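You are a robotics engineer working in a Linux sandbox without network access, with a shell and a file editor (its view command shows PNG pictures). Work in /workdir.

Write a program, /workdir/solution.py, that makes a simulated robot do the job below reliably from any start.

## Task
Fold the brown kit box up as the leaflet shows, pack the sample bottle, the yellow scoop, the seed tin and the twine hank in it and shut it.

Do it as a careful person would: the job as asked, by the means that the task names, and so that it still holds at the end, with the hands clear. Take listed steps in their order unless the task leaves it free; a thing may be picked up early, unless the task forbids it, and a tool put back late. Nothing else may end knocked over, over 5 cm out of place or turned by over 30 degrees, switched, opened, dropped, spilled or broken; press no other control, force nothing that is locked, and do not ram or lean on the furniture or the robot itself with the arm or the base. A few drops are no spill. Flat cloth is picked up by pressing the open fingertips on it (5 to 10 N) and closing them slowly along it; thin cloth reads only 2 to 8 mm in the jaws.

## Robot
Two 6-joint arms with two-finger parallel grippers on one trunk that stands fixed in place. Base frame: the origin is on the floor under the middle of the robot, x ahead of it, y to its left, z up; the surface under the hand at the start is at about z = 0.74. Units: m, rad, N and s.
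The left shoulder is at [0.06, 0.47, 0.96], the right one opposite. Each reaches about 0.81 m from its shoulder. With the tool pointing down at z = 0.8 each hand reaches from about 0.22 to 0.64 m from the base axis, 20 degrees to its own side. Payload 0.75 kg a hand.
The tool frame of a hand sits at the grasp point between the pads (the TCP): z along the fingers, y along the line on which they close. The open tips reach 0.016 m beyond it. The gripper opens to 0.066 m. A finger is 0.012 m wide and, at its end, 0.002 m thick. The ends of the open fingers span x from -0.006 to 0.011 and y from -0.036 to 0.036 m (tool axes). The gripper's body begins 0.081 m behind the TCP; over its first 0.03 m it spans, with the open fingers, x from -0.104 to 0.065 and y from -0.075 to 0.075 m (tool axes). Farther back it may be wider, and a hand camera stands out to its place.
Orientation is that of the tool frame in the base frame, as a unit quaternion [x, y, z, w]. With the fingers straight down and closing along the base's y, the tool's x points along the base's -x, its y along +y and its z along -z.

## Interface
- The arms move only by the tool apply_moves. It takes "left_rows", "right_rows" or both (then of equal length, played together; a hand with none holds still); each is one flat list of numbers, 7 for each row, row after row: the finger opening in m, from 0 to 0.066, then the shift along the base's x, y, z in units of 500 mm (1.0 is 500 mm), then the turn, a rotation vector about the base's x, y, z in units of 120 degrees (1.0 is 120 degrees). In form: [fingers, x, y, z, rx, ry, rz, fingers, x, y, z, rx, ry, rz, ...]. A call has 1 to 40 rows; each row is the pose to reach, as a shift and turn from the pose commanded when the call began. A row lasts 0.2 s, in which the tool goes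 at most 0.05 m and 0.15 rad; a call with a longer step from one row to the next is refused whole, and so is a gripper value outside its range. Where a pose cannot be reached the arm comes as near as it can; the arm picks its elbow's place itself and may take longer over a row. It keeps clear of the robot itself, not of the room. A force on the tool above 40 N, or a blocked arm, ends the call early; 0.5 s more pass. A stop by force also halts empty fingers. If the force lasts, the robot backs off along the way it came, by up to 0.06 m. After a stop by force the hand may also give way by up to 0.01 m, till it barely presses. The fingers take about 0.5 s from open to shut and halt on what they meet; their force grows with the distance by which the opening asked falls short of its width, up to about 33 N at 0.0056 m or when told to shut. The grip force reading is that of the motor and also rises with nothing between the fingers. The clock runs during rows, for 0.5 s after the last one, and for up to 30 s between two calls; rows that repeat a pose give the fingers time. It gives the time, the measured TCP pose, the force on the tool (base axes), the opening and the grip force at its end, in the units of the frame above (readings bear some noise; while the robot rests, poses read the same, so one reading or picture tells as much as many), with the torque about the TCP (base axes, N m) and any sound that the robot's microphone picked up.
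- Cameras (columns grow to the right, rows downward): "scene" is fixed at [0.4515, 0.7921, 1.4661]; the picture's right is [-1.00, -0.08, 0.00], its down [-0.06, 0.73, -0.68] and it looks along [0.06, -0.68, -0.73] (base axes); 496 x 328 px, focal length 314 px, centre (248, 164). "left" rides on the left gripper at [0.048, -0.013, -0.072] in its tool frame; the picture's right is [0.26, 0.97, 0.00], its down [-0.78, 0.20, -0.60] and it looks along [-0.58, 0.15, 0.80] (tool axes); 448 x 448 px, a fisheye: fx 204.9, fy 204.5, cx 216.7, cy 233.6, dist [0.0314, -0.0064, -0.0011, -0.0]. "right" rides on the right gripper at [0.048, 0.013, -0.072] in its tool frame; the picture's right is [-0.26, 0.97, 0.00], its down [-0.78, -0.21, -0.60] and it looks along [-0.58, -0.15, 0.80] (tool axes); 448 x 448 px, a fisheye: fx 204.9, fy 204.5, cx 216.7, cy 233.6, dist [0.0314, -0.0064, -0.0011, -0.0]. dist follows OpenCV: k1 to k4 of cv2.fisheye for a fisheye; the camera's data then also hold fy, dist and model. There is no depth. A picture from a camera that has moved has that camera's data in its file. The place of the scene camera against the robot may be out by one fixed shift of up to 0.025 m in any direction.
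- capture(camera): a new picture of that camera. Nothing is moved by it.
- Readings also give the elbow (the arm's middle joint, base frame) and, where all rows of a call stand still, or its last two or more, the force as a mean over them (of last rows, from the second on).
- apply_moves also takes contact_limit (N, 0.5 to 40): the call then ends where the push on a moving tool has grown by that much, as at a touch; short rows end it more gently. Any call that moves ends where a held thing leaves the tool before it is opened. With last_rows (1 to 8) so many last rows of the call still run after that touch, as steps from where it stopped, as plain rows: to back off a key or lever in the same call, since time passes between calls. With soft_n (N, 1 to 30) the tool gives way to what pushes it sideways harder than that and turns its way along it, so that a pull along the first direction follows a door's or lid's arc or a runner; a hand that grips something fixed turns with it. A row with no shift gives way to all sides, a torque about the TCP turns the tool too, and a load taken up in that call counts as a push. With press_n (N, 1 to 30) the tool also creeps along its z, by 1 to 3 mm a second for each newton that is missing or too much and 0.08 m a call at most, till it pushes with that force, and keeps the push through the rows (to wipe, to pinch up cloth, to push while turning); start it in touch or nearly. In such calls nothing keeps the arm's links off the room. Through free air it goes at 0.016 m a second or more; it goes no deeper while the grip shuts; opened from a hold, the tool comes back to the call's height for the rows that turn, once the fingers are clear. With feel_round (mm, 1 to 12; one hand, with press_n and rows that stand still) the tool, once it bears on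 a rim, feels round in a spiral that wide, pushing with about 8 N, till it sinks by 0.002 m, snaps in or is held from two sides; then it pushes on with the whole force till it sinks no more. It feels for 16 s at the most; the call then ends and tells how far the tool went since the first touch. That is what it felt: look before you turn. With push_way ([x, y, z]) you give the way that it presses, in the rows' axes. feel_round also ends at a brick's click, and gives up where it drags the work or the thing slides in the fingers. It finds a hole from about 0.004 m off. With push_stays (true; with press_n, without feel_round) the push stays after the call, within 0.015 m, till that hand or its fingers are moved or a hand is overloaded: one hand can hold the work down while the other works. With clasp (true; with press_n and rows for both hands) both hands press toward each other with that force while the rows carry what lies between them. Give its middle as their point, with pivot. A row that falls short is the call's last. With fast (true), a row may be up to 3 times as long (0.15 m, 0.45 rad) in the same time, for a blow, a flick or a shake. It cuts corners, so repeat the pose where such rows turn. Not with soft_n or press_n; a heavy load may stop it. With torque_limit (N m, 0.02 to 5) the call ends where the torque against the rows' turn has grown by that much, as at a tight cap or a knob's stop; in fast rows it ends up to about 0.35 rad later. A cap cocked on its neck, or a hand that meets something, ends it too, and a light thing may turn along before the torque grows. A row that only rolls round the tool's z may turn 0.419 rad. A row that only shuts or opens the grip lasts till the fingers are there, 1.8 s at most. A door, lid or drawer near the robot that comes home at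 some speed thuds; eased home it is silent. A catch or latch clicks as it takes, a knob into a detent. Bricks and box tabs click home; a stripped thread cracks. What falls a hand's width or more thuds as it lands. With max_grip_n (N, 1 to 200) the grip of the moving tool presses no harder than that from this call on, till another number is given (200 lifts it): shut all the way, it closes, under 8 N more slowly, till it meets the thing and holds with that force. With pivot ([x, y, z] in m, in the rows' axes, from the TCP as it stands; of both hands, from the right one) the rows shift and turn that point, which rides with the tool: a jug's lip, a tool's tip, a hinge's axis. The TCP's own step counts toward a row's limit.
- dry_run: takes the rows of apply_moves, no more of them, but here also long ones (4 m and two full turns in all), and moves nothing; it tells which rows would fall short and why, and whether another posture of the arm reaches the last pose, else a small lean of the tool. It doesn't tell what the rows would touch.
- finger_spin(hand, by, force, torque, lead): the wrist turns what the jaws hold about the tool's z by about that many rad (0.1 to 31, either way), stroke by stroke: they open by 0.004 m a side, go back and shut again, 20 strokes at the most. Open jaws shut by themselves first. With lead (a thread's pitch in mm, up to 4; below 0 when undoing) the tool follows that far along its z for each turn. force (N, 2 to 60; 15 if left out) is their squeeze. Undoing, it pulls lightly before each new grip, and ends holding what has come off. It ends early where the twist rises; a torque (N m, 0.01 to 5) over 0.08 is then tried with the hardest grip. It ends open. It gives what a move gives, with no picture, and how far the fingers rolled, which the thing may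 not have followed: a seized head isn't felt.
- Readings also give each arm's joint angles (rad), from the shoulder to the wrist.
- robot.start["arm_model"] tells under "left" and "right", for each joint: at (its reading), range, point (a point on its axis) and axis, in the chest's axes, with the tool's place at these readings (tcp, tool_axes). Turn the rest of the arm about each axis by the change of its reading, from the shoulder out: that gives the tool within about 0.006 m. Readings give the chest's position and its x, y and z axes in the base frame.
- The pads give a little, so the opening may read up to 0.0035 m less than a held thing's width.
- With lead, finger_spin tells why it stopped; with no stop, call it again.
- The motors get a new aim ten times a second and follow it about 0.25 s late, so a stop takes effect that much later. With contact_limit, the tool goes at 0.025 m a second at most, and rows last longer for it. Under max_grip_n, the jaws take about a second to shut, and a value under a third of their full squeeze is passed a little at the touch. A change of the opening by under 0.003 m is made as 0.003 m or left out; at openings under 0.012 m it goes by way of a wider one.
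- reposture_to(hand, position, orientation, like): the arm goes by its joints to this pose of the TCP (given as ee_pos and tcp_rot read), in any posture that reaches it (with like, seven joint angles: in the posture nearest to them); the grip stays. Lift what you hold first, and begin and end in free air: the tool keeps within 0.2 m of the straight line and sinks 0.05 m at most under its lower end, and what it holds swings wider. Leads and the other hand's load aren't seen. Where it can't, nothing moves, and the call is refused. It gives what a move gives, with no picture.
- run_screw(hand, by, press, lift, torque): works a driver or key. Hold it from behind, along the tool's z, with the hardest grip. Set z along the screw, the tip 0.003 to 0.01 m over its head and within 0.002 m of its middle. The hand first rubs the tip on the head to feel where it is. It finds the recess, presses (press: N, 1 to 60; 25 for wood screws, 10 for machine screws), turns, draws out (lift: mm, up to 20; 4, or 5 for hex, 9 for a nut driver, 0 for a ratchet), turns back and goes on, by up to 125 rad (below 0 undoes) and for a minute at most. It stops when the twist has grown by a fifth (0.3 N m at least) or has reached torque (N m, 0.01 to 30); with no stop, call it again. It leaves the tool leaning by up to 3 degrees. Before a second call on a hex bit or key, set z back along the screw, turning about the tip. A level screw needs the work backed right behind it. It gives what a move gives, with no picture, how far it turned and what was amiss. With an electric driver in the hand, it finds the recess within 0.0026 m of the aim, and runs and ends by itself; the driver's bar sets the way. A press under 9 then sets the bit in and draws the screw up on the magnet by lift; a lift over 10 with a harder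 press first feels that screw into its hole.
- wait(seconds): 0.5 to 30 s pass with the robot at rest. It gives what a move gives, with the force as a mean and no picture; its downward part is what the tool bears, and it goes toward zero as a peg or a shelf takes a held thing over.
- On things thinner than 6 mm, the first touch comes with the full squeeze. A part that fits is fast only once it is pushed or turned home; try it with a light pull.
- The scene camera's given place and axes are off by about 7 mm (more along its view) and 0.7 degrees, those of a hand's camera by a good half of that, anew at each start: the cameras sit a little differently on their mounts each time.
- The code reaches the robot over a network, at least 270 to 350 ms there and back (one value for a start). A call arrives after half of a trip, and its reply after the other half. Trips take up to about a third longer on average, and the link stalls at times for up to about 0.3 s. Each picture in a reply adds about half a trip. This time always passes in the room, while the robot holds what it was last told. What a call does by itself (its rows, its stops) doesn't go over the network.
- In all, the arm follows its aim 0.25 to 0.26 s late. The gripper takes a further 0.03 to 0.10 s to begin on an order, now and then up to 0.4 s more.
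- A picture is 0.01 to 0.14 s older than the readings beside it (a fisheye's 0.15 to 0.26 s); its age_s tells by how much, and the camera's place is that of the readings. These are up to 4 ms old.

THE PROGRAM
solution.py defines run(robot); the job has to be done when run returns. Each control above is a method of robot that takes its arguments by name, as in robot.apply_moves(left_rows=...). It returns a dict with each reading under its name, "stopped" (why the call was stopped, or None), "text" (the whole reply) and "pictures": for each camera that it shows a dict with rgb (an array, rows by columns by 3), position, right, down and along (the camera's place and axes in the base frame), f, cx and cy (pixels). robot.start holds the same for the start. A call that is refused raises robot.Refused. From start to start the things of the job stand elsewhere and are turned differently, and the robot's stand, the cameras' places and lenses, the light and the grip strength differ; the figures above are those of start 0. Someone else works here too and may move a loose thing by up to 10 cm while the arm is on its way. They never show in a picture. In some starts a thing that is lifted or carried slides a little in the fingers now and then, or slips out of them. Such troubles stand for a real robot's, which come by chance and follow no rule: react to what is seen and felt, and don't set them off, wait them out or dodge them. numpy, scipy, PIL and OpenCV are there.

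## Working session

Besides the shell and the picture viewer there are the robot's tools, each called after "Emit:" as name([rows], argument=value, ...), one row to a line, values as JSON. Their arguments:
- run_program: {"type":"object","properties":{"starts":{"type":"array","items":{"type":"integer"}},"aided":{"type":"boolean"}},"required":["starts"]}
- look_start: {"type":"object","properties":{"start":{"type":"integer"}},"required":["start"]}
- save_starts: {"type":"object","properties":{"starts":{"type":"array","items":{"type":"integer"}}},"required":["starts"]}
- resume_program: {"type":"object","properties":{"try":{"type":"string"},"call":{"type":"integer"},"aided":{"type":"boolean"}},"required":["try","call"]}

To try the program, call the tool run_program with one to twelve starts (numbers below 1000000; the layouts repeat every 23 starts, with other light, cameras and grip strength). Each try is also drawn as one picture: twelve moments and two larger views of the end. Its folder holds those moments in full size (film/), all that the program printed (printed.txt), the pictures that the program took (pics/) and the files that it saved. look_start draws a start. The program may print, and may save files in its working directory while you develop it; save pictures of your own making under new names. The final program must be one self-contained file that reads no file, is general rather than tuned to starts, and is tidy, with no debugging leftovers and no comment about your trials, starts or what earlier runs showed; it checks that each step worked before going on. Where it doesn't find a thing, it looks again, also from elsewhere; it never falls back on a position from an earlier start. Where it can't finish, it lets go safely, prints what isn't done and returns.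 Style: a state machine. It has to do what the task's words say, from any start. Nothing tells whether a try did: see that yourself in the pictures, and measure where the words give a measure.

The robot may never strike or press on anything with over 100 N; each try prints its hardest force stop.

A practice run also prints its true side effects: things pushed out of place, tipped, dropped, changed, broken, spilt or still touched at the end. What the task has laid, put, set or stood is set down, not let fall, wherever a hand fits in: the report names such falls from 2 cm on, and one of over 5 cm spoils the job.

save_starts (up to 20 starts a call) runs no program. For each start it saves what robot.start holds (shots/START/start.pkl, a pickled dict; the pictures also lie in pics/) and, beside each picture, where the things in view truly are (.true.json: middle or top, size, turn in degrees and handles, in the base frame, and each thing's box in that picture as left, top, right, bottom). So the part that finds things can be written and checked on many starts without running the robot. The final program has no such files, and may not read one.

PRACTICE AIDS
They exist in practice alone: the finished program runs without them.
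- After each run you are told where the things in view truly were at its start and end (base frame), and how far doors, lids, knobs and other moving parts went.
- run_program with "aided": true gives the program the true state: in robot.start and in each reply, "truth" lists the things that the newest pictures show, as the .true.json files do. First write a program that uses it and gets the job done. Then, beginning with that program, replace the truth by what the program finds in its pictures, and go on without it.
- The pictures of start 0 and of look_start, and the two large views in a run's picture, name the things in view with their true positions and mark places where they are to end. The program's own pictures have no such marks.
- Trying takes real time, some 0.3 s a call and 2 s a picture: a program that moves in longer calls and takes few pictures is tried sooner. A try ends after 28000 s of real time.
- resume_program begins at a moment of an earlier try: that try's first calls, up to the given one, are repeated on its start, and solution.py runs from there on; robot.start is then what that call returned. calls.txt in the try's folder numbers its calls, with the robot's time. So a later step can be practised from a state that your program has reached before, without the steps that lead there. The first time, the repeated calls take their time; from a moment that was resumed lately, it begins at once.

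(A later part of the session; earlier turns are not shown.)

Emit:
run_program(starts=[23,24,25,27,28,33,42], aided=true)

```text
start 23: the program ran to its end; ended at 1111 s after 508 calls; force stops 1, the hardest at 45 N; side effects: none; picture: runs/072_start23/film.png
truly, at the start (base frame, m): brown kit box middle [0.47, 0.252, 0.741], turned -11.0 degrees; sample bottle middle [0.573, -0.021, 0.759], turned -90.0 degrees; brown kit box inside top [0.47, 0.254, 0.743], turned -11.0 degrees; yellow scoop middle [0.574, -0.128, 0.759], turned -90.0 degrees; seed tin middle [0.488, -0.013, 0.759], turned -90.0 degrees; twine hank middle [0.489, -0.123, 0.759], turned -90.0 degrees; goods board middle [0.528, -0.068, 0.748], turned -90.0 degrees; brown kit box left side middle [0.349, 0.275, 0.741], turned to 0.0 degrees (shut 90.0, open 0.0); brown kit box left front ear middle [0.332, 0.187, 0.741], turned to -0.0 degrees (shut 90.0, open 0.0); brown kit box left back ear middle [0.366, 0.361, 0.741], turned to 0.0 degrees (shut 90.0, open 0.0); brown kit box inner wall middle [0.444, 0.117, 0.741], turned to -0.0 degrees (shut 90.0, open 0.0); brown kit box front wall middle [0.453, 0.165, 0.741], turned to -0.0 degrees (shut 90.0, open 0.0); brown kit box wall top middle [0.449, 0.141, 0.741], turned to -0.0 degrees (shut 90.0, open 0.0); brown kit box back wall middle [0.487, 0.339, 0.741], turned to -0.0 degrees (shut 90.0, open 0.0); brown kit box left lid wing middle [0.392, 0.444, 0.741], turned to 0.0 degrees (shut 90.0, open 0.0); brown kit box lid middle [0.502, 0.42, 0.741], turned to -0.0 degrees (shut 90.0, open 0.0)
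truly, at the end (base frame, m): brown kit box middle [0.372, 0.165, 0.741], turned -16.0 degrees; brown kit box inside top [0.372, 0.166, 0.743], turned -16.0 degrees; brown kit box left back ear middle [0.316, 0.247, 0.763], turned to 89.3 degrees (shut 90.0, open 0.0); brown kit box back wall middle [0.391, 0.23, 0.763], turned to 87.2 degrees (shut 90.0, open 0.0); brown kit box lid middle [0.374, 0.171, 0.781], turned to 95.7 degrees (shut 90.0, open 0.0); brown kit box left lid wing middle [0.28, 0.197, 0.765], turned to 87.5 degrees (shut 90.0, open 0.0); brown kit box left side middle [0.275, 0.193, 0.763], turned to 89.7 degrees (shut 90.0, open 0.0); brown kit box wall top middle [0.354, 0.104, 0.784], turned to 91.0 degrees (shut 90.0, open 0.0); brown kit box left front ear middle [0.283, 0.125, 0.763], turned to 89.5 degrees (shut 90.0, open 0.0); brown kit box lid flap middle [0.356, 0.112, 0.761], turned to 83.8 degrees (shut 90.0, open 0.0); brown kit box inner wall middle [0.355, 0.107, 0.763], turned to 88.0 degrees (shut 90.0, open 0.0); brown kit box front wall middle [0.353, 0.101, 0.763], turned to 89.3 degrees (shut 90.0, open 0.0); brown kit box right side middle [0.469, 0.136, 0.763], turned to 89.8 degrees (shut 90.0, open 0.0); goods board middle [0.528, -0.068, 0.748], turned -90.0 degrees; red tray middle [0.714, -0.39, 0.752], turned -90.0 degrees
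truly, parts that move: brown kit box left side turns from 90 (shut) to 0 (open) degrees: 0 at the start, 0 to 154.2 on the way, 89.7 at the end; brown kit box left front ear turns from 90 (shut) to 0 (open) degrees: -0 at the start, -44.4 to 159 on the way, 89.5 at the end; brown kit box left back ear turns from 90 (shut) to 0 (open) degrees: 0 at the start, -44.8 to 155.5 on the way, 89.3 at the end; brown kit box inner wall turns from 90 (shut) to 0 (open) degrees: -0 at the start, -1.5 to 111.1 on the way, 88 at the end; brown kit box front wall turns from 90 (shut) to 0 (open) degrees: -0 at the start, -0 to 90.7 on the way, 89.3 at the end; brown kit box wall top turns from 90 (shut) to 0 (open) degrees: -0 at the start, -0 to 97.8 on the way, 91 at the end; brown kit box back wall turns from 90 (shut) to 0 (open) degrees: -0 at the start, -0.9 to 90.6 on the way, 87.2 at the end; brown kit box left lid wing turns from 90 (shut) to 0 (open) degrees: 0 at the start, 0 to 165.2 on the way, 87.5 at the end

start 24: the program ran to its end; ended at 1072 s after 475 calls; force stops 1, the hardest at 54 N; side effects: none; picture: runs/072_start24/film.png
truly, at the start (base frame, m): brown kit box middle [0.434, 0.327, 0.741], turned 26.0 degrees; sample bottle middle [0.506, -0.09, 0.759], turned -125.0 degrees; brown kit box inside top [0.434, 0.329, 0.743], turned 26.0 degrees; yellow scoop middle [0.445, -0.178, 0.759], turned -125.0 degrees; seed tin middle [0.441, -0.035, 0.759], turned -125.0 degrees; twine hank middle [0.378, -0.126, 0.759], turned -125.0 degrees; goods board middle [0.442, -0.103, 0.748], turned -125.0 degrees; brown kit box left side middle [0.324, 0.273, 0.741], turned to 0.0 degrees (shut 90.0, open 0.0); brown kit box left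 front ear middle [0.364, 0.192, 0.741], turned to -0.0 degrees (shut 90.0, open 0.0); brown kit box front wall middle [0.473, 0.248, 0.741], turned to -0.0 degrees (shut 90.0, open 0.0); brown kit box wall top middle [0.484, 0.225, 0.741], turned to -0.0 degrees (shut 90.0, open 0.0); brown kit box inner wall middle [0.495, 0.203, 0.741], turned to -0.0 degrees (shut 90.0, open 0.0); brown kit box left back ear middle [0.285, 0.352, 0.741], turned to 0.0 degrees (shut 90.0, open 0.0); brown kit box back wall middle [0.396, 0.406, 0.741], turned to -0.0 degrees (shut 90.0, open 0.0); brown kit box left lid wing middle [0.256, 0.434, 0.741], turned to 0.0 degrees (shut 90.0, open 0.0); brown kit box right side middle [0.545, 0.381, 0.741], turned to 0.0 degrees (shut 90.0, open 0.0)
truly, at the end (base frame, m): brown kit box middle [0.375, 0.179, 0.741], turned -19.0 degrees; brown kit box inside top [0.375, 0.181, 0.743], turned -19.0 degrees; brown kit box left back ear middle [0.322, 0.264, 0.763], turned to 89.4 degrees (shut 90.0, open 0.0); brown kit box left lid wing middle [0.285, 0.215, 0.767], turned to 89.9 degrees (shut 90.0, open 0.0); brown kit box back wall middle [0.397, 0.243, 0.763], turned to 87.1 degrees (shut 90.0, open 0.0); brown kit box lid middle [0.377, 0.186, 0.783], turned to 94.0 degrees (shut 90.0, open 0.0); brown kit box left side middle [0.279, 0.212, 0.763], turned to 89.3 degrees (shut 90.0, open 0.0); brown kit box wall top middle [0.354, 0.119, 0.785], turned to 81.0 degrees (shut 90.0, open 0.0); brown kit box left front ear middle [0.283, 0.144, 0.763], turned to 89.5 degrees (shut 90.0, open 0.0); brown kit box lid flap middle [0.357, 0.127, 0.765], turned to 85.5 degrees (shut 90.0, open 0.0); brown kit box inner wall middle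 [0.355, 0.123, 0.764], turned to 97.9 degrees (shut 90.0, open 0.0); brown kit box front wall middle [0.353, 0.116, 0.763], turned to 89.4 degrees (shut 90.0, open 0.0); brown kit box right side middle [0.47, 0.146, 0.763], turned to 90.1 degrees (shut 90.0, open 0.0); goods board middle [0.443, -0.103, 0.748], turned -125.0 degrees; dosing cup middle [0.604, -0.53, 0.925], turned -90.0 degrees; lock ring middle [0.604, -0.53, 0.899], turned -90.0 degrees
truly, parts that move: brown kit box left side turns from 90 (shut) to 0 (open) degrees: 0 at the start, 0 to 161.3 on the way, 89.3 at the end; brown kit box left front ear turns from 90 (shut) to 0 (open) degrees: -0 at the start, -78.9 to 162.1 on the way, 89.5 at the end; brown kit box front wall turns from 90 (shut) to 0 (open) degrees: -0 at the start, -0 to 90.6 on the way, 89.4 at the end; brown kit box wall top turns from 90 (shut) to 0 (open) degrees: -0 at the start, -0 to 97.1 on the way, 81 at the end; brown kit box inner wall turns from 90 (shut) to 0 (open) degrees: -0 at the start, -0.1 to 111.1 on the way, 97.9 at the end; brown kit box left back ear turns from 90 (shut) to 0 (open) degrees: 0 at the start, -78.9 to 156.8 on the way, 89.4 at the end; brown kit box back wall turns from 90 (shut) to 0 (open) degrees: -0 at the start, -2 to 90.6 on the way, 87.1 at the end; brown kit box left lid wing turns from 90 (shut) to 0 (open) degrees: 0 at the start, 0 to 167.1 on the way, 89.9 at the end

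start 25: the program ran to its end; ended at 1023 s after 456 calls; force stops 0; side effects: none; picture: runs/072_start25/film.png
truly, at the start (base frame, m): brown kit box middle [0.433, 0.102, 0.741], turned 13.0 degrees; sample bottle middle [0.531, -0.284, 0.759], turned -177.0 degrees; brown kit box inside top [0.433, 0.104, 0.743], turned 13.0 degrees; yellow scoop middle [0.425, -0.291, 0.759], turned -177.0 degrees; seed tin middle [0.534, -0.199, 0.759], turned -177.0 degrees; twine hank middle [0.425, -0.205, 0.759], turned -177.0 degrees; brown kit box left side middle [0.313, 0.075, 0.741], turned to 0.0 degrees (shut 90.0, open 0.0); brown kit box left front ear middle [0.333, -0.013, 0.741], turned to -0.0 degrees (shut 90.0, open 0.0); brown kit box front wall middle [0.453, 0.016, 0.741], turned to -0.0 degrees (shut 90.0, open 0.0); brown kit box wall top middle [0.458, -0.008, 0.741], turned to -0.0 degrees (shut 90.0, open 0.0); brown kit box inner wall middle [0.464, -0.032, 0.741], turned to -0.0 degrees (shut 90.0, open 0.0); brown kit box left back ear middle [0.294, 0.16, 0.741], turned to 0.0 degrees (shut 90.0, open 0.0); brown kit box back wall middle [0.413, 0.188, 0.741], turned to -0.0 degrees (shut 90.0, open 0.0); goods board middle [0.482, -0.242, 0.748], turned -177.0 degrees; brown kit box left lid wing middle [0.284, 0.246, 0.741], turned to 0.0 degrees (shut 90.0, open 0.0); brown kit box right side middle [0.553, 0.13, 0.741], turned to 0.0 degrees (shut 90.0, open 0.0)
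truly, at the end (base frame, m): brown kit box middle [0.375, 0.158, 0.741], turned -18.0 degrees; brown kit box inside top [0.375, 0.16, 0.743], turned -18.0 degrees; brown kit box left back ear middle [0.321, 0.243, 0.763], turned to 89.3 degrees (shut 90.0, open 0.0); brown kit box back wall middle [0.396, 0.223, 0.763], turned to 87.2 degrees (shut 90.0, open 0.0); brown kit box left lid wing middle [0.284, 0.193, 0.766], turned to 87.8 degrees (shut 90.0, open 0.0); brown kit box lid middle [0.377, 0.165, 0.782], turned to 94.7 degrees (shut 90.0, open 0.0); brown kit box left side middle [0.278, 0.19, 0.763], turned to 89.5 degrees (shut 90.0, open 0.0); brown kit box wall top middle [0.355, 0.098, 0.785], turned to 81.0 degrees (shut 90.0, open 0.0); goods board middle [0.482, -0.242, 0.748], turned -177.0 degrees; brown kit box left front ear middle [0.284, 0.121, 0.763], turned to 89.5 degrees (shut 90.0, open 0.0); brown kit box lid flap middle [0.358, 0.106, 0.763], turned to 84.8 degrees (shut 90.0, open 0.0); brown kit box inner wall middle [0.356, 0.101, 0.764], turned to 98.0 degrees (shut 90.0, open 0.0); brown kit box front wall middle [0.354, 0.095, 0.763], turned to 89.4 degrees (shut 90.0, open 0.0); brown kit box right side middle [0.471, 0.127, 0.763], turned to 89.5 degrees (shut 90.0, open 0.0); red tray middle [0.664, -0.44, 0.752], turned -90.0 degrees
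truly, parts that move: brown kit box left side turns from 90 (shut) to 0 (open) degrees: 0 at the start, 0 to 160 on the way, 89.5 at the end; brown kit box left front ear turns from 90 (shut) to 0 (open) degrees: -0 at the start, -75.4 to 160 on the way, 89.5 at the end; brown kit box front wall turns from 90 (shut) to 0 (open) degrees: -0 at the start, -0 to 90.6 on the way, 89.4 at the end; brown kit box wall top turns from 90 (shut) to 0 (open) degrees: -0 at the start, -0 to 97.2 on the way, 81 at the end; brown kit box inner wall turns from 90 (shut) to 0 (open) degrees: -0 at the start, -0.1 to 111.3 on the way, 98 at the end; brown kit box left back ear turns from 90 (shut) to 0 (open) degrees: 0 at the start, -75.4 to 153.6 on the way, 89.3 at the end; brown kit box back wall turns from 90 (shut) to 0 (open) degrees: -0 at the start, -1.4 to 90.4 on the way, 87.2 at the end; brown kit box left lid wing turns from 90 (shut) to 0 (open) degrees: 0 at the start, 0 to 165.1 on the way, 87.8 at the end

start 27: the program ran to its end; ended at 502 s after 230 calls; force stops 1, the hardest at 47 N; side effects: none; picture: runs/072_start27/film.png
truly, at the start (base frame, m): brown kit box middle [0.412, 0.322, 0.741], turned -33.0 degrees; sample bottle middle [0.368, -0.015, 0.759], turned 13.0 degrees; brown kit box inside top [0.412, 0.323, 0.743], turned -33.0 degrees; yellow scoop middle [0.472, 0.009, 0.759], turned 13.0 degrees; seed tin middle [0.379, -0.1, 0.759], turned 13.0 degrees; twine hank middle [0.486, -0.075, 0.759], turned 13.0 degrees; goods board middle [0.424, -0.048, 0.748], turned 13.0 degrees; brown kit box front wall middle [0.364, 0.248, 0.741], turned to -0.0 degrees (shut 90.0, open 0.0); brown kit box wall top middle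 [0.35, 0.227, 0.741], turned to -0.0 degrees (shut 90.0, open 0.0); brown kit box inner wall middle [0.337, 0.206, 0.741], turned to -0.0 degrees (shut 90.0, open 0.0); brown kit box right front ear middle [0.466, 0.18, 0.741], turned to -0.0 degrees (shut 90.0, open 0.0); brown kit box left front ear middle [0.259, 0.312, 0.741], turned to -0.0 degrees (shut 90.0, open 0.0); brown kit box right side middle [0.515, 0.255, 0.741], turned to 0.0 degrees (shut 90.0, open 0.0); brown kit box left side middle [0.308, 0.389, 0.741], turned to 0.0 degrees (shut 90.0, open 0.0); brown kit box back wall middle [0.459, 0.396, 0.741], turned to -0.0 degrees (shut 90.0, open 0.0); brown kit box right back ear middle [0.562, 0.329, 0.741], turned to 0.0 degrees (shut 90.0, open 0.0)
truly, at the end (base frame, m): brown kit box middle [0.433, 0.332, 0.742], turned 156.0 degrees; sample bottle middle [0.368, -0.015, 0.759], turned 13.0 degrees; brown kit box inside top [0.433, 0.33, 0.743], turned 156.0 degrees; yellow scoop middle [0.472, 0.009, 0.759], turned 13.0 degrees; twine hank middle [0.486, -0.075, 0.759], turned 13.0 degrees; brown kit box lid flap middle [0.333, 0.103, 0.742], turned to -0.0 degrees (shut 90.0, open 0.0); brown kit box inner wall middle [0.473, 0.422, 0.798], turned to 43.7 degrees (shut 90.0, open 0.0); brown kit box lid middle [0.364, 0.175, 0.742], turned to 0.0 degrees (shut 90.0, open 0.0); brown kit box wall top middle [0.473, 0.422, 0.775], turned to 6.8 degrees (shut 90.0, open 0.0); brown kit box front wall middle [0.466, 0.407, 0.757], turned to 44.8 degrees (shut 90.0, open 0.0); brown kit box left front ear middle [0.528, 0.361, 0.764], turned to 85.6 degrees (shut 90.0, open 0.0); brown kit box right front ear middle [0.39, 0.422, 0.764],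 turned to 85.7 degrees (shut 90.0, open 0.0); brown kit box right lid wing middle [0.26, 0.218, 0.742], turned to 0.2 degrees (shut 90.0, open 0.0); brown kit box left lid wing middle [0.467, 0.127, 0.742], turned to 0.0 degrees (shut 90.0, open 0.0); brown kit box back wall middle [0.398, 0.251, 0.742], turned to -0.0 degrees (shut 90.0, open 0.0); brown kit box left side middle [0.527, 0.29, 0.763], turned to 87.6 degrees (shut 90.0, open 0.0)
truly, parts that move: brown kit box front wall turns from 90 (shut) to 0 (open) degrees: -0 at the start, -0 to 90.7 on the way, 44.8 at the end; brown kit box wall top turns from 90 (shut) to 0 (open) degrees: -0 at the start, -0 to 21.8 on the way, 6.8 at the end; brown kit box inner wall turns from 90 (shut) to 0 (open) degrees: -0 at the start, -0.2 to 110.2 on the way, 43.7 at the end; brown kit box right front ear turns from 90 (shut) to 0 (open) degrees: -0 at the start, -55.1 to 159 on the way, 85.7 at the end; brown kit box left front ear turns from 90 (shut) to 0 (open) degrees: -0 at the start, -78.9 to 156.9 on the way, 85.6 at the end; brown kit box right side turns from 90 (shut) to 0 (open) degrees: 0 at the start, 0 to 157.2 on the way, 87.1 at the end; brown kit box left side turns from 90 (shut) to 0 (open) degrees: 0 at the start, 0 to 161.5 on the way, 87.6 at the end; brown kit box back wall turns from 90 (shut) to 0 (open) degrees: -0 at the start, -0.2 to 1.8 on the way, -0 at the end

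start 28: the program ran to its end; ended at 1025 s after 473 calls; force stops 1, the hardest at 58 N; side effects: none; picture: runs/072_start28/film.png
truly, at the start (base frame, m): brown kit box middle [0.387, 0.262, 0.741], turned -141.0 degrees; sample bottle middle [0.439, -0.102, 0.759], turned -7.0 degrees; brown kit box inside top [0.388, 0.26, 0.743], turned -141.0 degrees; yellow scoop middle [0.545, -0.114, 0.759], turned -7.0 degrees; seed tin middle [0.421, -0.185, 0.759], turned -7.0 degrees; twine hank middle [0.53, -0.198, 0.759], turned -7.0 degrees; brown kit box right back ear middle [0.348, 0.116, 0.741], turned to 0.0 degrees (shut 90.0, open 0.0); brown kit box right side middle [0.292, 0.184, 0.741], turned to 0.0 degrees (shut 90.0, open 0.0); brown kit box right lid wing middle [0.41, 0.056, 0.741], turned to 0.0 degrees (shut 90.0, open 0.0); brown kit box back wall middle [0.443, 0.193, 0.741], turned to -0.0 degrees (shut 90.0, open 0.0); brown kit box right front ear middle [0.235, 0.254, 0.741], turned to -0.0 degrees (shut 90.0, open 0.0); brown kit box lid middle [0.496, 0.129, 0.741], turned to -0.0 degrees (shut 90.0, open 0.0); brown kit box front wall middle [0.331, 0.33, 0.741], turned to -0.0 degrees (shut 90.0, open 0.0); brown kit box wall top middle [0.316, 0.349, 0.741], turned to -0.0 degrees (shut 90.0, open 0.0); brown kit box lid flap middle [0.546, 0.068, 0.741], turned to 0.0 degrees (shut 90.0, open 0.0); brown kit box inner wall middle [0.3, 0.368, 0.741], turned to -0.0 degrees (shut 90.0, open 0.0)
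truly, at the end (base frame, m): brown kit box middle [0.378, 0.165, 0.741], turned -20.0 degrees; brown kit box inside top [0.378, 0.166, 0.743], turned -20.0 degrees; brown kit box left back ear middle [0.327, 0.25, 0.763], turned to 89.4 degrees (shut 90.0, open 0.0); brown kit box back wall middle [0.401, 0.228, 0.763], turned to 87.2 degrees (shut 90.0, open 0.0); brown kit box left lid wing middle [0.287, 0.202, 0.766], turned to 87.6 degrees (shut 90.0, open 0.0); brown kit box lid middle [0.38, 0.171, 0.783], turned to 94.6 degrees (shut 90.0, open 0.0); brown kit box left side middle [0.282, 0.199, 0.763], turned to 90.1 degrees (shut 90.0, open 0.0); brown kit box wall top middle [0.356, 0.105, 0.785], turned to 81.5 degrees (shut 90.0, open 0.0); brown kit box left front ear middle [0.286, 0.13, 0.763], turned to 89.5 degrees (shut 90.0, open 0.0); brown kit box lid flap middle [0.359, 0.113, 0.763], turned to 84.9 degrees (shut 90.0, open 0.0); brown kit box inner wall middle [0.357, 0.108, 0.764], turned to 97.4 degrees (shut 90.0, open 0.0); brown kit box front wall middle [0.355, 0.102, 0.763], turned to 89.4 degrees (shut 90.0, open 0.0); brown kit box right side middle [0.473, 0.13, 0.763], turned to 91.0 degrees (shut 90.0, open 0.0); goods board middle [0.48, -0.152, 0.748], turned -7.0 degrees; red tray middle [0.614, -0.39, 0.752], turned -90.0 degrees; hand sprayer middle [0.604, -0.581, 0.819], turned -90.0 degrees
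truly, parts that move: brown kit box right back ear turns from 90 (shut) to 0 (open) degrees: 0 at the start, -37.3 to 157 on the way, 89.4 at the end; brown kit box right side turns from 90 (shut) to 0 (open) degrees: 0 at the start, 0 to 151.7 on the way, 91 at the end; brown kit box right lid wing turns from 90 (shut) to 0 (open) degrees: 0 at the start, 0 to 163.6 on the way, 87.9 at the end; brown kit box back wall turns from 90 (shut) to 0 (open) degrees: -0 at the start, -1.7 to 90.5 on the way, 87.2 at the end; brown kit box right front ear turns from 90 (shut) to 0 (open) degrees: -0 at the start, -36.9 to 159 on the way, 89.6 at the end; brown kit box lid turns from 90 (shut) to 0 (open) degrees: -0 at the start, -0.8 to 94.6 on the way, 94.6 at the end; brown kit box front wall turns from 90 (shut) to 0 (open) degrees: -0 at the start, -0 to 91.5 on the way, 89.4 at the end; brown kit box wall top turns from 90 (shut) to 0 (open) degrees: -0 at the start, -0 to 98.5 on the way, 81.5 at the end

start 33: the program ran to its end; ended at 176 s after 86 calls; force stops 0; side effects: none; picture: runs/072_start33/film.png
truly, at the start (base frame, m): brown kit box middle [0.365, 0.327, 0.741], turned 31.0 degrees; sample bottle middle [0.358, 0.079, 0.759], turned -1.0 degrees; brown kit box inside top [0.364, 0.328, 0.743], turned 31.0 degrees; yellow scoop middle [0.464, 0.077, 0.759], turned -1.0 degrees; seed tin middle [0.347, -0.005, 0.759], turned -1.0 degrees; twine hank middle [0.457, -0.008, 0.759], turned -1.0 degrees; goods board middle [0.403, 0.033, 0.748], turned -1.0 degrees; brown kit box left front ear middle [0.305, 0.187, 0.741], turned to -0.0 degrees (shut 90.0, open 0.0); brown kit box back wall middle [0.32, 0.403, 0.741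], turned to -0.0 degrees (shut 90.0, open 0.0); brown kit box inner wall middle [0.435, 0.208, 0.741], turned to -0.0 degrees (shut 90.0, open 0.0); brown kit box left side middle [0.259, 0.264, 0.741], turned to 0.0 degrees (shut 90.0, open 0.0); brown kit box wall top middle [0.422, 0.229, 0.741], turned to -0.0 degrees (shut 90.0, open 0.0); brown kit box lid middle [0.278, 0.474, 0.741], turned to -0.0 degrees (shut 90.0, open 0.0); brown kit box right back ear middle [0.426, 0.465, 0.741], turned to 0.0 degrees (shut 90.0, open 0.0); brown kit box left back ear middle [0.215, 0.34, 0.741], turned to 0.0 degrees (shut 90.0, open 0.0); brown kit box front wall middle [0.41, 0.251, 0.741], turned to -0.0 degrees (shut 90.0, open 0.0)
truly, at the end (base frame, m): brown kit box middle [0.453, 0.303, 0.741], turned 28.0 degrees; sample bottle middle [0.434, 0.261, 0.752], turned 31.0 degrees; brown kit box inside top [0.452, 0.305, 0.743], turned 28.0 degrees; yellow scoop middle [0.474, 0.342, 0.752], turned 28.0 degrees; seed tin middle [0.397, 0.302, 0.752], turned 29.0 degrees; twine hank middle [0.505, 0.304, 0.752], turned -150.0 degrees; brown kit box left back ear middle [0.303, 0.323, 0.742], turned to 0.1 degrees (shut 90.0, open 0.0); brown kit box left side middle [0.344, 0.245, 0.742], turned to 0.0 degrees (shut 90.0, open 0.0); brown kit box back wall middle [0.412, 0.381, 0.742], turned to 0.0 degrees (shut 90.0, open 0.0); brown kit box left lid wing middle [0.272, 0.404, 0.742], turned to 0.0 degrees (shut 90.0, open 0.0); brown kit box lid middle [0.373, 0.454, 0.742], turned to -0.0 degrees (shut 90.0, open 0.0); brown kit box left front ear middle [0.387, 0.166, 0.742], turned to 0.0 degrees (shut 90.0, open 0.0); brown kit box front wall middle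 [0.494, 0.225, 0.742], turned to 0.0 degrees (shut 90.0, open 0.0); brown kit box wall top middle [0.506, 0.203, 0.742], turned to 0.0 degrees (shut 90.0, open 0.0); brown kit box lid flap middle [0.336, 0.524, 0.742], turned to 0.0 degrees (shut 90.0, open 0.0); brown kit box right back ear middle [0.52, 0.438, 0.742], turned to 0.1 degrees (shut 90.0, open 0.0)
truly, parts that move: brown kit box left front ear turns from 90 (shut) to 0 (open) degrees: -0 at the start, -0 to -0 on the way, 0 at the end; brown kit box back wall turns from 90 (shut) to 0 (open) degrees: -0 at the start, -0 to -0 on the way, 0 at the end; brown kit box inner wall turns from 90 (shut) to 0 (open) degrees: -0 at the start, -0 to -0 on the way, 0 at the end; brown kit box left side turns from 90 (shut) to 0 (open) degrees: 0 at the start, 0 to 0 on the way, 0 at the end; brown kit box wall top turns from 90 (shut) to 0 (open) degrees: -0 at the start, -0 to -0 on the way, 0 at the end; brown kit box lid turns from 90 (shut) to 0 (open) degrees: -0 at the start, -0 to -0 on the way, -0 at the end; brown kit box right back ear turns from 90 (shut) to 0 (open) degrees: 0 at the start, 0 to 0.1 on the way, 0.1 at the end; brown kit box left back ear turns from 90 (shut) to 0 (open) degrees: 0 at the start, 0 to 0.1 on the way, 0.1 at the end

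start 42: the program ran to its end; ended at 325 s after 150 calls; force stops 0; side effects: none; picture: runs/072_start42/film.png
truly, at the start (base frame, m): brown kit box middle [0.451, 0.169, 0.741], turned -36.0 degrees; sample bottle middle [0.491, -0.206, 0.759], turned 27.0 degrees; brown kit box inside top [0.452, 0.171, 0.743], turned -36.0 degrees; yellow scoop middle [0.586, -0.159, 0.759], turned 27.0 degrees; seed tin middle [0.521, -0.286, 0.759], turned 27.0 degrees; twine hank middle [0.62, -0.237, 0.759], turned 27.0 degrees; brown kit box inner wall middle [0.369, 0.058, 0.741], turned to -0.0 degrees (shut 90.0, open 0.0); brown kit box wall top middle [0.384, 0.078, 0.741], turned to -0.0 degrees (shut 90.0, open 0.0); brown kit box left front ear middle [0.298, 0.169, 0.741], turned to -0.0 degrees (shut 90.0, open 0.0); brown kit box front wall middle [0.399, 0.098, 0.741], turned to -0.0 degrees (shut 90.0, open 0.0); goods board middle [0.552, -0.226, 0.748], turned 27.0 degrees; brown kit box left side middle [0.351, 0.242, 0.741], turned to 0.0 degrees (shut 90.0, open 0.0); brown kit box right front ear middle [0.497, 0.024, 0.741], turned to -0.0 degrees (shut 90.0, open 0.0); brown kit box right side middle [0.55, 0.097, 0.741], turned to 0.0 degrees (shut 90.0, open 0.0); brown kit box left back ear middle [0.403, 0.313, 0.741], turned to 0.0 degrees (shut 90.0, open 0.0); brown kit box back wall middle [0.503, 0.241, 0.741], turned to -0.0 degrees (shut 90.0, open 0.0)
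truly, at the end (base frame, m): brown kit box middle [0.412, 0.279, 0.741], turned -42.0 degrees; sample bottle middle [0.364, 0.288, 0.752], turned 139.0 degrees; brown kit box inside top [0.413, 0.28, 0.743], turned -42.0 degrees; yellow scoop middle [0.456, 0.271, 0.752], turned 138.0 degrees; seed tin middle [0.393, 0.33, 0.752], turned 140.0 degrees; twine hank middle [0.43, 0.23, 0.752], turned 139.0 degrees; brown kit box left side middle [0.32, 0.361, 0.742], turned to 0.0 degrees (shut 90.0, open 0.0); brown kit box left front ear middle [0.26, 0.293, 0.742], turned to 0.0 degrees (shut 90.0, open 0.0); brown kit box front wall middle [0.353, 0.213, 0.742], turned to 0.0 degrees (shut 90.0, open 0.0); brown kit box wall top middle [0.336, 0.194, 0.742], turned to 0.0 degrees (shut 90.0, open 0.0); brown kit box left back ear middle [0.378, 0.426, 0.742], turned to 0.0 degrees (shut 90.0, open 0.0); brown kit box inner wall middle [0.32, 0.176, 0.742], turned to 0.0 degrees (shut 90.0, open 0.0); brown kit box back wall middle [0.47, 0.345, 0.742], turned to 0.0 degrees (shut 90.0, open 0.0); brown kit box right side middle [0.504, 0.197, 0.742], turned to 0.0 degrees (shut 90.0, open 0.0); brown kit box left lid wing middle [0.443, 0.484, 0.742], turned to 0.0 degrees (shut 90.0, open 0.0); brown kit box right front ear middle [0.444, 0.13, 0.742], turned to 0.0 degrees (shut 90.0, open 0.0)
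truly, parts that move: brown kit box inner wall turns from 90 (shut) to 0 (open) degrees: -0 at the start, -0 to -0 on the way, 0 at the end; brown kit box wall top turns from 90 (shut) to 0 (open) degrees: -0 at the start, -0 to -0 on the way, 0 at the end; brown kit box left front ear turns from 90 (shut) to 0 (open) degrees: -0 at the start, -0 to -0 on the way, 0 at the end; brown kit box front wall turns from 90 (shut) to 0 (open) degrees: -0 at the start, -0 to -0 on the way, 0 at the end; brown kit box left side turns from 90 (shut) to 0 (open) degrees: 0 at the start, 0 to 0 on the way, 0 at the end; brown kit box right front ear turns from 90 (shut) to 0 (open) degrees: -0 at the start, -0 to -0 on the way, 0 at the end; brown kit box right side turns from 90 (shut) to 0 (open) degrees: 0 at the start, 0 to 0 on the way, 0 at the end; brown kit box left back ear turns from 90 (shut) to 0 (open) degrees: 0 at the start, 0 to 0 on the way, 0 at the end
```

```bash
cd /workdir; cp -r src src_072; ls -la runs/072_start23 | head -14; for s in 23 24; do echo == $s; cut -c1-140 runs/072_start$s/out.txt; done
```

```text
total 11528
drwxr-xr-x   4 agent agent     4096 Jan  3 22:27 .
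drwxr-xr-x 131 agent agent     4096 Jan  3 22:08 ..
-rw-r--r--   1 agent agent    11573 Jan  1  1970 calls.txt
-rw-r--r--   1 agent agent    32119 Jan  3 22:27 det.txt
drwxr-xr-x   2 agent agent     4096 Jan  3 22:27 film
-rw-r--r--   1 agent agent  1331160 Jan  1  1970 film.png
-rw-r--r--   1 agent agent 10268107 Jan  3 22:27 log.pkl
-rw-r--r--   1 agent agent     2189 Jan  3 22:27 out.txt
drwxr-xr-x   2 agent agent    12288 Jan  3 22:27 pics
-rw-r--r--   1 agent agent        0 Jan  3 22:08 printed.txt
-rw-r--r--   1 agent agent   125778 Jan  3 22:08 solution.py
== 23
layout 0
fold_up left side psi159 r376 c5 t8+49 ls=70 
carry  c29 t57+11 
press_flat left side psi116 r401 c34 t68+23 ls=81 lfe=-7 lbe=-7 
press_flat left side psi116 r400 c46 t91+29 ls=89 lfe=-26 lbe=-26 
carry  c60 t120+12 
fold_up right side psi89 r464 c65 t133+49 rs=72 
  ! stopped in row 2 (left hand): the force on the tool passed its limit at 45 N (the readings
press_flat right side psi89 r465 c90 t181+29 rs=91 rfe=-38 rbe=-38 
carry  c106 t210+16 
turn_ear right front ear c119 t236+19 rfe=86 
turn_ear left front ear c126 t255+23 lfe=85 
fold_up inner psi68 r425 c133 t279+50 T=17(-11) I=3(+10) 
curl inner c160 t329+21 T=49(-13) 
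fold_up front psi74 r415 c168 t350+35 F=44 
roll  c185 t385+35 F=90 T=78 I=100 ls=90 lfe=90 rfe=90 
  ! heard: click, click
press_ridge  c203 t421+10 T=82 I=97 
turn_ear right back ear c208 t431+28 rbe=86 
turn_ear left back ear c216 t458+24 lbe=85 
carry  c226 t490+14 
fold_up right wing psi86 r490 c231 t504+64 rw=89 
carry  c264 t568+12 
fold_up left wing psi88 r479 c269 t580+48 lw=87 
carry  c293 t628+14 
fold_up flap psi81 r415 c304 t655+43 flap=48 
raise_back  c327 t698+20 
put twine hank r(0,0,0) c345 t754+11 
put twine hank l(0,180,0) c357 t783+13 B=37 ttle:243,-169,19,-75 coop:272,-272,19,-75  tin:159,-183,19,-75 hank:46,-20,12,-1
put seed tin r(-25,180,0) c372 t815+11 
put seed tin l(0,0,0) c384 t845+14 ttle:247,-166,19,-74 coop:278,-269,19,-74  tin:-49,26,12,0 hank:46,-19,12,-1
put yellow scoop r(-40,180,-30) c402 t886+12 
put yellow scoop l(0,0,0) c416 t919+13 ttle:247,-166,19,-74 coop:35,28,12,2  tin:-49,26,12,0 hank:46,-20,12,-1
put sample bottle r(-45,180,-20) c431 t950+11 
put sample bottle l(0,0,0) c445 t981+12 ttle:-38,-21,12,1 coop:34,29,12,3  tin:-48,35,12,-5 hank:46,-18,12,0
push_over  c462 t1011+19 L=61 rbe=89(-5) 
take_over  c469 t1030+14 B=90 L=63 lbe=90(-4) flap=52(-4) 
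tuck  c475 t1044+24 T=91(-6) I=88(+6) B=86(+6) L=84(-7) flap=96(+36) 
press  c490 t1068+15 B=86(+9) L=93(-11) flap=86 
press  c497 t1084+15 B=87(+7) L=96(-13) flap=84 
end t1110 F=89 T=91 I=88 B=87 L=96 rs=90 ls=90 lfe=90 lbe=89 lw=88 rfe=90 rbe=90 rw=88 flap=84 ttle:-38,-18,12,-1 coop:36,30,12,2  tin:-47,3
== 24
layout 1
drag  c9 t17+9 
fold_up left side psi119 r388 c14 t26+48 ls=71 
  ! stopped in row 1 (left hand): the force on the tool passed its limit at 54 N (the readings
press_flat left side psi119 r388 c38 t74+28 ls=92 lfe=-41(-14) lbe=-41 
carry  c53 t102+15 
fold_up right side psi87 r452 c60 t118+48 rs=67 
press_flat right side psi87 r451 c84 t166+25 rs=83 rfe=-14 rbe=-14 
carry  c96 t191+16 
turn_ear right front ear c107 t215+19 rfe=87 
turn_ear left front ear c114 t234+24 lfe=87 
fold_up inner psi68 r438 c121 t258+31 T=8(+10) I=14(-12) 
curl inner c138 t289+22 T=37 I=19 
fold_up front psi74 r419 c146 t311+37 F=45 
roll  c163 t348+35 F=90 T=77 I=102(-4) rs=88 rfe=90 lfe=90 
  ! heard: click, click
press_ridge  c181 t383+10 T=81 I=98 
turn_ear right back ear c186 t393+25 rbe=85 
turn_ear left back ear c194 t418+24 lbe=84 
carry  c204 t450+15 
fold_up right wing psi87 r494 c209 t465+69 rw=87 
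carry  c244 t534+12 
fold_up left wing psi88 r479 c249 t546+49 lw=91 
carry  c273 t596+13 
fold_up flap psi80 r421 c284 t622+45 flap=48 
raise_back  c307 t667+20 L=15(-15) flap=43(+5) 
put twine hank r(0,180,0) c323 t717+13 
put twine hank l(25,180,0) c338 t759+18 B=26(+9) ttle:209,-258,19,72 coop:176,-360,19,72  tin:130,-225,19,72 hank:47,-16,12,0
put yellow scoop r(0,180,0) c354 t796+16 
put yellow scoop l(0,180,0) c367 t833+14 ttle:203,-262,19,71 coop:36,26,12,-1  tin:125,-227,19,71 hank:45,-24,12,-4
put seed tin r(-5,180,0) c382 t866+11 
put seed tin l(0,0,0) c394 t896+14 ttle:214,-257,19,73 coop:37,27,12,0  tin:-54,26,12,1 hank:47,-24,12,-4
put sample bottle r(-10,180,0) c409 t927+11 
put sample bottle l(0,0,0) c421 t958+14 ttle:-41,-20,12,-1 coop:37,27,12,-1  tin:-53,36,12,-1 hank:46,-24,12,-4
push_over  c438 t990+19 L=60(-8) lbe=88(-6) 
take_over  c445 t1009+14 B=91 L=64 rbe=90(-5) flap=47 
tuck  c451 t1023+21 B=86(+6) L=82(-7) flap=99(+18) 
press  c464 t1044+15 B=86 L=94 flap=86 
end t1072 F=89 T=81 I=98 B=86 L=94 rs=90 rfe=90 ls=89 lfe=90 lbe=89 lw=90 rbe=89 rw=88 flap=86 ttle:-42,-17,12,-2 coop:36,30,12,0  tin:-54,3
```

View /workdir/runs/072_start24/film.png

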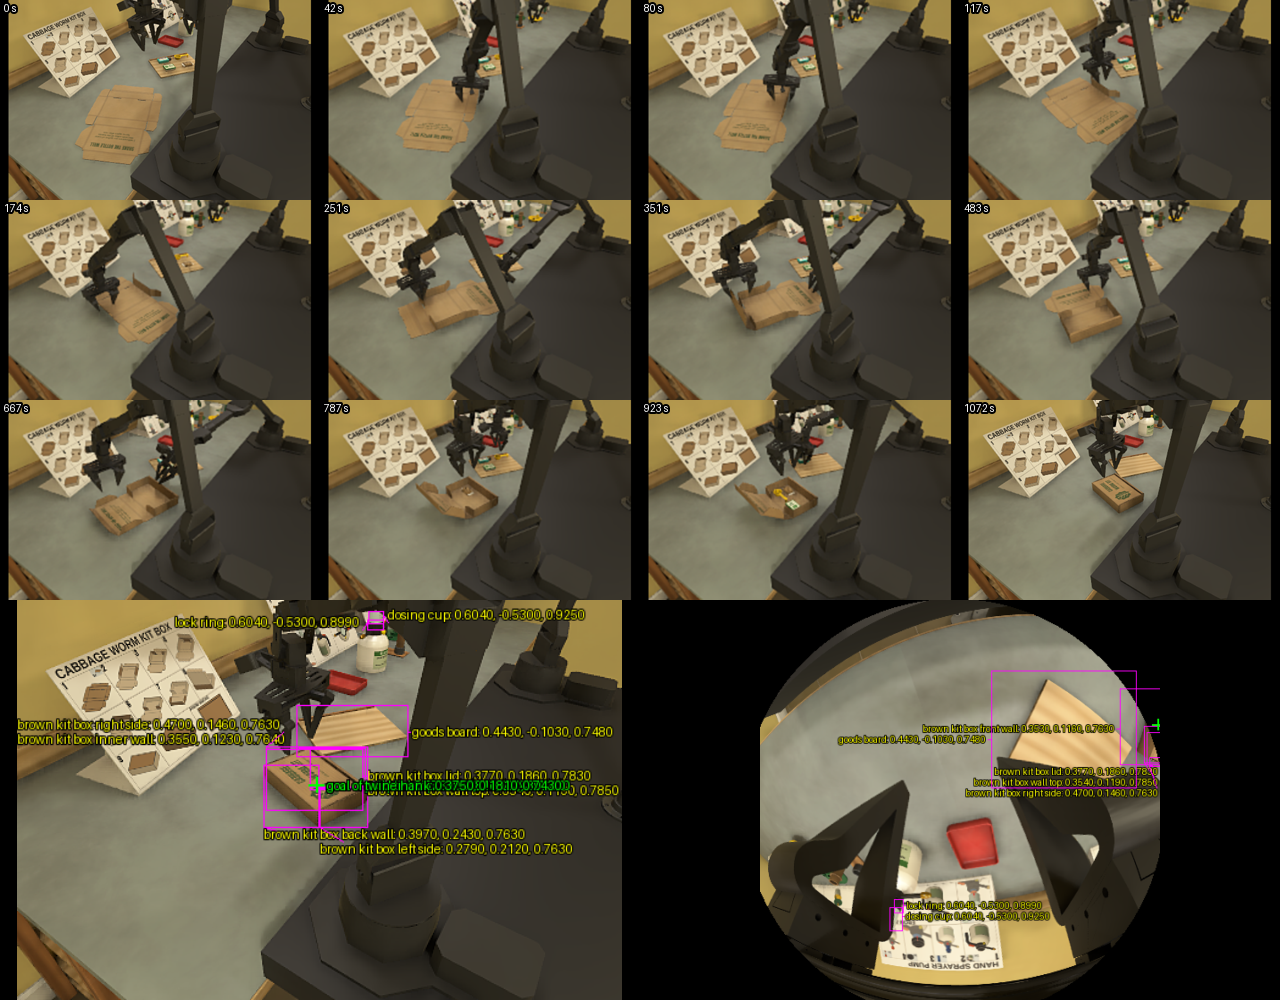

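```bash
cd /workdir; for s in 25 28 27; do echo == $s; grep -v "^put\|^carry" runs/072_start$s/out.txt | cut -c1-110; done; grep -A75 "^turn_ear left front" runs/072_start27/det.txt | cut -c1-120 | tail -62
```

```text
== 25
layout 2
drag  c9 t18+10 
fold_up left side psi124 r397 c14 t28+52 ls=71 
press_flat left side psi124 r399 c38 t80+26 ls=90 lfe=-36(+5) lbe=-36 
fold_up right side psi89 r463 c59 t121+48 rs=72 
press_flat right side psi89 r464 c84 t170+26 rs=88 rbe=-34 rfe=-34 
turn_ear right front ear c105 t218+20 rfe=86 
turn_ear left front ear c112 t238+23 lfe=85 
fold_up inner psi69 r432 c119 t260+31 T=4 I=17 
curl inner c136 t292+22 T=31 I=26 
fold_up front psi74 r413 c144 t313+36 F=43 
roll  c161 t349+35 F=90 T=76(+4) I=102 lfe=90 rfe=90 
  ! heard: click, click
press_ridge  c179 t384+10 T=81 I=98 
turn_ear right back ear c184 t394+27 rbe=85 
turn_ear left back ear c192 t421+24 lbe=84 
fold_up right wing psi87 r491 c207 t466+48 rw=89 
fold_up left wing psi88 r482 c236 t526+48 lw=89 
fold_up flap psi81 r418 c271 t601+42 flap=43(-5) 
raise_back  c293 t644+20 
push_over  c419 t943+19 L=62 rbe=89(-5) 
take_over  c426 t961+14 B=90 L=64 flap=45 lbe=90(-5) 
tuck  c432 t976+21 B=88 L=80 flap=96(+5) 
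press  c445 t996+15 B=88 L=95 flap=85 
end t1023 F=89 T=81 I=98 B=88 L=95 flap=85 rs=90 rbe=90 rw=88 ls=90 lfe=90 lbe=89 lw=88 rfe=90 ttle:-39,-22,12
== 28
layout 5
fold_up left side psi61 r416 c5 t8+48 ls=75 
  ! stopped in row 2 (left hand): the force on the tool passed its limit at 58 N (the readings
press_flat left side psi85 r391 c37 t69+25 ls=87 lfe=-18 lbe=-18 
fold_up right side psi116 r374 c58 t109+47 rs=70 
press_flat right side psi115 r378 c82 t155+27 rs=86 rfe=-26 rbe=-26 
turn_ear right front ear c105 t205+26 rfe=87 
turn_ear left front ear c113 t231+22 lfe=85 
fold_up inner psi70 r430 c120 t253+42 T=19 I=4(-4) 
curl inner c142 t295+22 T=50(-11) 
fold_up front psi75 r413 c150 t317+35 F=43 
roll  c167 t352+34 F=89 T=79 I=100 rs=90 rfe=90 ls=90 lfe=90 
  ! heard: click, click
press_ridge  c185 t386+10 
turn_ear right back ear c190 t396+27 rbe=86 
turn_ear left back ear c198 t423+22 lbe=85 
fold_up right wing psi87 r493 c213 t467+49 rw=89 
fold_up left wing psi88 r476 c243 t527+48 lw=88 
fold_up flap psi80 r417 c278 t600+58 flap=46 
raise_back  c310 t659+20 B=87(-49) 
push_over  c436 t947+18 L=61(-12) rbe=89(-5) lbe=90(-5) 
take_over  c443 t965+14 B=90 L=67 flap=51 
tuck  c449 t979+20 B=88 L=81 flap=105(+13) 
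press  c462 t999+15 B=87 L=95 flap=85 
end t1025 F=89 T=82 I=97 B=87 L=95 flap=85 rs=91 rfe=90 rbe=89 rw=88 ls=90 lfe=90 lbe=89 lw=88 ttle:-40,-18,12
== 27
layout 4
drag  c5 t8+12 
fold_up left side psi173 r324 c10 t20+48 ls=71 
  ! stopped in row 2 (left hand): the force on the tool passed its limit at 47 N (the readings
press_flat left side psi118 r393 c40 t88+29 ls=91(-28) lfe=-36(+10) lbe=-36 
press_flat left side psi119 r397 c55 t117+31 ls=94 lfe=-41(-5) lbe=-41 
fold_up right side psi88 r470 c74 t161+49 rs=70 
press_flat right side psi87 r470 c98 t210+24 rs=81 rfe=-7 rbe=-7 
press_flat right side psi86 r469 c110 t234+31 rs=91 rfe=-36 rbe=-36 lfe=-34(-9) 
turn_ear right front ear c135 t290+20 rfe=86 
turn_ear left front ear c142 t310+24 ls=89 lfe=86 
fold_up inner psi69 r432 c149 t334+32 T=4 I=19 
curl inner c166 t366+22 T=9(+18) I=46(-20) 
fold_up front psi75 r413 c174 t388+36 F=45 
roll  c191 t424+36 F=50 I=38 
roll  c209 t461+40 F=45 I=44 
ABORT too many roll
end t501 F=45 T=7 I=44 rs=87 rfe=86 rbe=-36 ls=88 lfe=86 lbe=-41 ttle:-82,343,19,37 coop:-167,279,19,37  tin:-
   c163 lower l -9,-96,8 -9,-162,6 e3 F12/3 g65.9/66/0 T4 I19
 #40 fold_up  437,341,155 d-0,-5,-1 t0 T=4 I=19 0.4s
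   c165 leave l -9,-22,130 -9,-88,130 e3 F13/-5 g65.9/66/0 
 #41 leave  440,339,155 d3,-7,-1 t0 0.1s
fold_up inner psi69 r432 c149 t334+32 T=4 I=19 
   c167 curl l 0,-117,69 0,-158,54 e1 F5/2 g44.0/44/0 
 #42 curl  440,339,155 d3,-7,-1 t0 0.1s
   c169 curl l -0,-75,4.5 -1,-121,3.9 e10 F22/22 g45.9/44/5 F11 T18 I45
 #43 curl  440,338,155 d3,-8,-1 t0 F=11(-9) T=18(-12) I=45(-28) ls=89(+7) 0.4s
   c171 curl l -1,-74,0.9 -1,-105,37 e3 F18/17 g47.5/49/0 F0 T22 I88
   c172 curl l -3,-76,6 -3,-142,6 e3 F9/-9 g65.9/66/0 T9 I46
   c173 leave l -3,-20,132 -2,-86,132 e3 F9/-3 g65.9/66/0 
 #44 leave  441,338,155 d4,-8,-1 t0 F=0 T=9(+18) I=46(-20) 0.5s
curl inner c166 t366+22 T=9(+18) I=46(-20) 
   c175 hover l -1,-83,69 -1,-149,69 e2 F10/3 g65.9/66/0 
 #45 hover  441,338,155 d4,-8,-1 t0 T=9(+12) I=46(-16) 0.1s
   c177 hover l 0,-56,10 1,-122,11 e4 F15/-6 g65.9/66/0 F3 T12 I64
   c178 land l 0,-56,3.0 0,-122,2.6 e3 F19/19 g65.9/66/0 I62
 #46 land  441,337,155 d4,-9,-1 t0 F=3 T=12(+9) I=62(-31) 0.1s
   c180 bite l 2,-57,4.7 2,-118,4.1 e1 F26/23 g61.6/51/9 T14 I66
   c181 roll_up l 1,-57,4.7 1,-114,20 e1 F24/10 g59.9/51/9 F22 T16
   c182 roll_up l 1,-56,5 1,-105,36 e1 F29/27 g57.2/51/9 F43
   c183 lower l 0,-56,9 -0,-122,7 e1 F9/2 g65.9/66/0 F18 T9 I46
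 #47 fold_up  439,338,155 d2,-8,-1 t0 F=18 T=9(+8) I=46(-15) 0.3s
   c185 land l 1,-51,3.3 1,-117,2.6 e1 F19/19 g65.9/66/0 I50
 #48 land  439,338,155 d2,-8,-1 t0 T=10(+9) I=50(-16) 0.1s
   c187 roll_up l 1,-50,3.6 1,-101,26 e1 F27/26 g55.9/53/9 F54 T11 I52
   c188 roll_up l 1,-49,4.1 1,-78,38 e2 F26/23 g44.3/45/0 F91 I47 rfe91 lfe91
   c189 lower l 0,-50,11 0,-116,9 e2 F12/2 g65.9/66/0 F45 T9 rfe86 lfe86
   c190 leave l 1,23,181 1,-43,181 e4 F9/-9 g65.9/66/0 
 #49 leave  441,338,155 d4,-8,-1 t0 F=45 T=9(+9) I=46(-8) 0.5s
fold_up front psi75 r413 c174 t388+36 F=45 
   c192 sweep l 1,-44,98 1,-110,98 e2 F5/4 g65.9/66/0 
 #50 sweep  441,338,155 d4,-8,-1 t0 T=9(+8) I=46(-8) 0.1s
   c194 sweep l 0,-45,22 0,-111,23 e1 F6/4 g65.9/66/0 
   c195 sweep l 0,-1,34 1,-67,34 e4 F6/-2 g65.9/66/0 F89 rfe90 lfe90
   c196 trim l 1,-1,35 1,-67,35 e4 F7/-3 g65.9/66/0 B2
   c197 sweep l -0,-42,102 -1,-70,42 e4 F11/3 g65.9/66/0 F68 L4 rfe88 lfe87
   c198 trim l -0,-42,102 -1,-70,42 e4 F6/4 g65.9/66/0 
   c199 sweep l 0,-59,71 0,-75,36 e6 F10/4 g38.6/38/6 F25 T16 I110 rfe86 lfe86
   c200 sweep l 2,-31,40 3,-68,29 e8 F10/-2 g38.1/39/1 F57 T9 I58
   c201 trim l 3,-31,40 3,-68,29 e8 F7/-6 g38.1/39/1 
   c202 sweep l 4,-41,21 4,-69,21 e6 F8/-3 g28.6/29/1 F72 rs88 rfe88 lfe88
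   c203 trim l 4,-41,21 4,-69,21 e7 F6/-6 g28.6/29/0 
   c204 squeeze_home l 2,-45,6 2,-73,10 e4 F3/-0 g28.6/30/1 F83 L-0
   c205 squeeze_home l 0,-66,13 0,-68,13 e6 F10/-1 g2.2/0/30 T0 I17
   c206 squeeze_home l 0,-65,11 0,-68,11 e2 F6/2 g2.4/0/30 F91 rfe90 lfe90
   c207 roll l -2,-41,28 -2,-91,33 e2 F8/-8 g50.2/50/0 F58 T7 I37 rfe86 lfe86
   c208 roll l -1,-19,114 -1,-85,114 e4 F8/-8 g65.9/66/0 F50
 #51 roll  441,337,155 d4,-9,-1 t0 F=50 I=38 0.7s
roll  c191 t424+36 F=50 I=38 
   c210 sweep l 3,-42,101 3,-108,101 e3 F5/5 g65.9/66/0 
 #52 sweep  440,337,155 d3,-9,-1 t0 0.1s
   c212 sweep l 0,-44,26 0,-110,26 e2 F6/5 g65.9/66/0 
   c213 sweep l -0,-1,35 -0,-67,35 e3 F5/-1 g65.9/66/0 F91 rfe90 lfe90
   c214 trim l -0,-1,35 -1,-67,35 e3 F4/-2 g65.9/66/0 
   c215 sweep l -2,-42,100 -2,-71,40 e3 F11/3 g65.9/66/0 F66 I39 L4 rfe87 lfe87
   c216 trim l -1,-42,100 -2,-71,40 e3 F7/4 g65.9/66/0 
  ! stopped in row 3 (left hand): the held thing left the tool; the commanded pose is now the 
   c218 sweep l 0,-56,65 0,-71,32 e7 F9/5 g36.5/38/5 F19 T15 I110
   c219 sweep l 4,-26,35 4,-64,23 e14 F7/-5 g40.2/39/0 F54 T9 I59 mv2,5
   c220 trim l 4,-26,34 4,-65,23 e14 F5/-5 g40.2/39/0 
```

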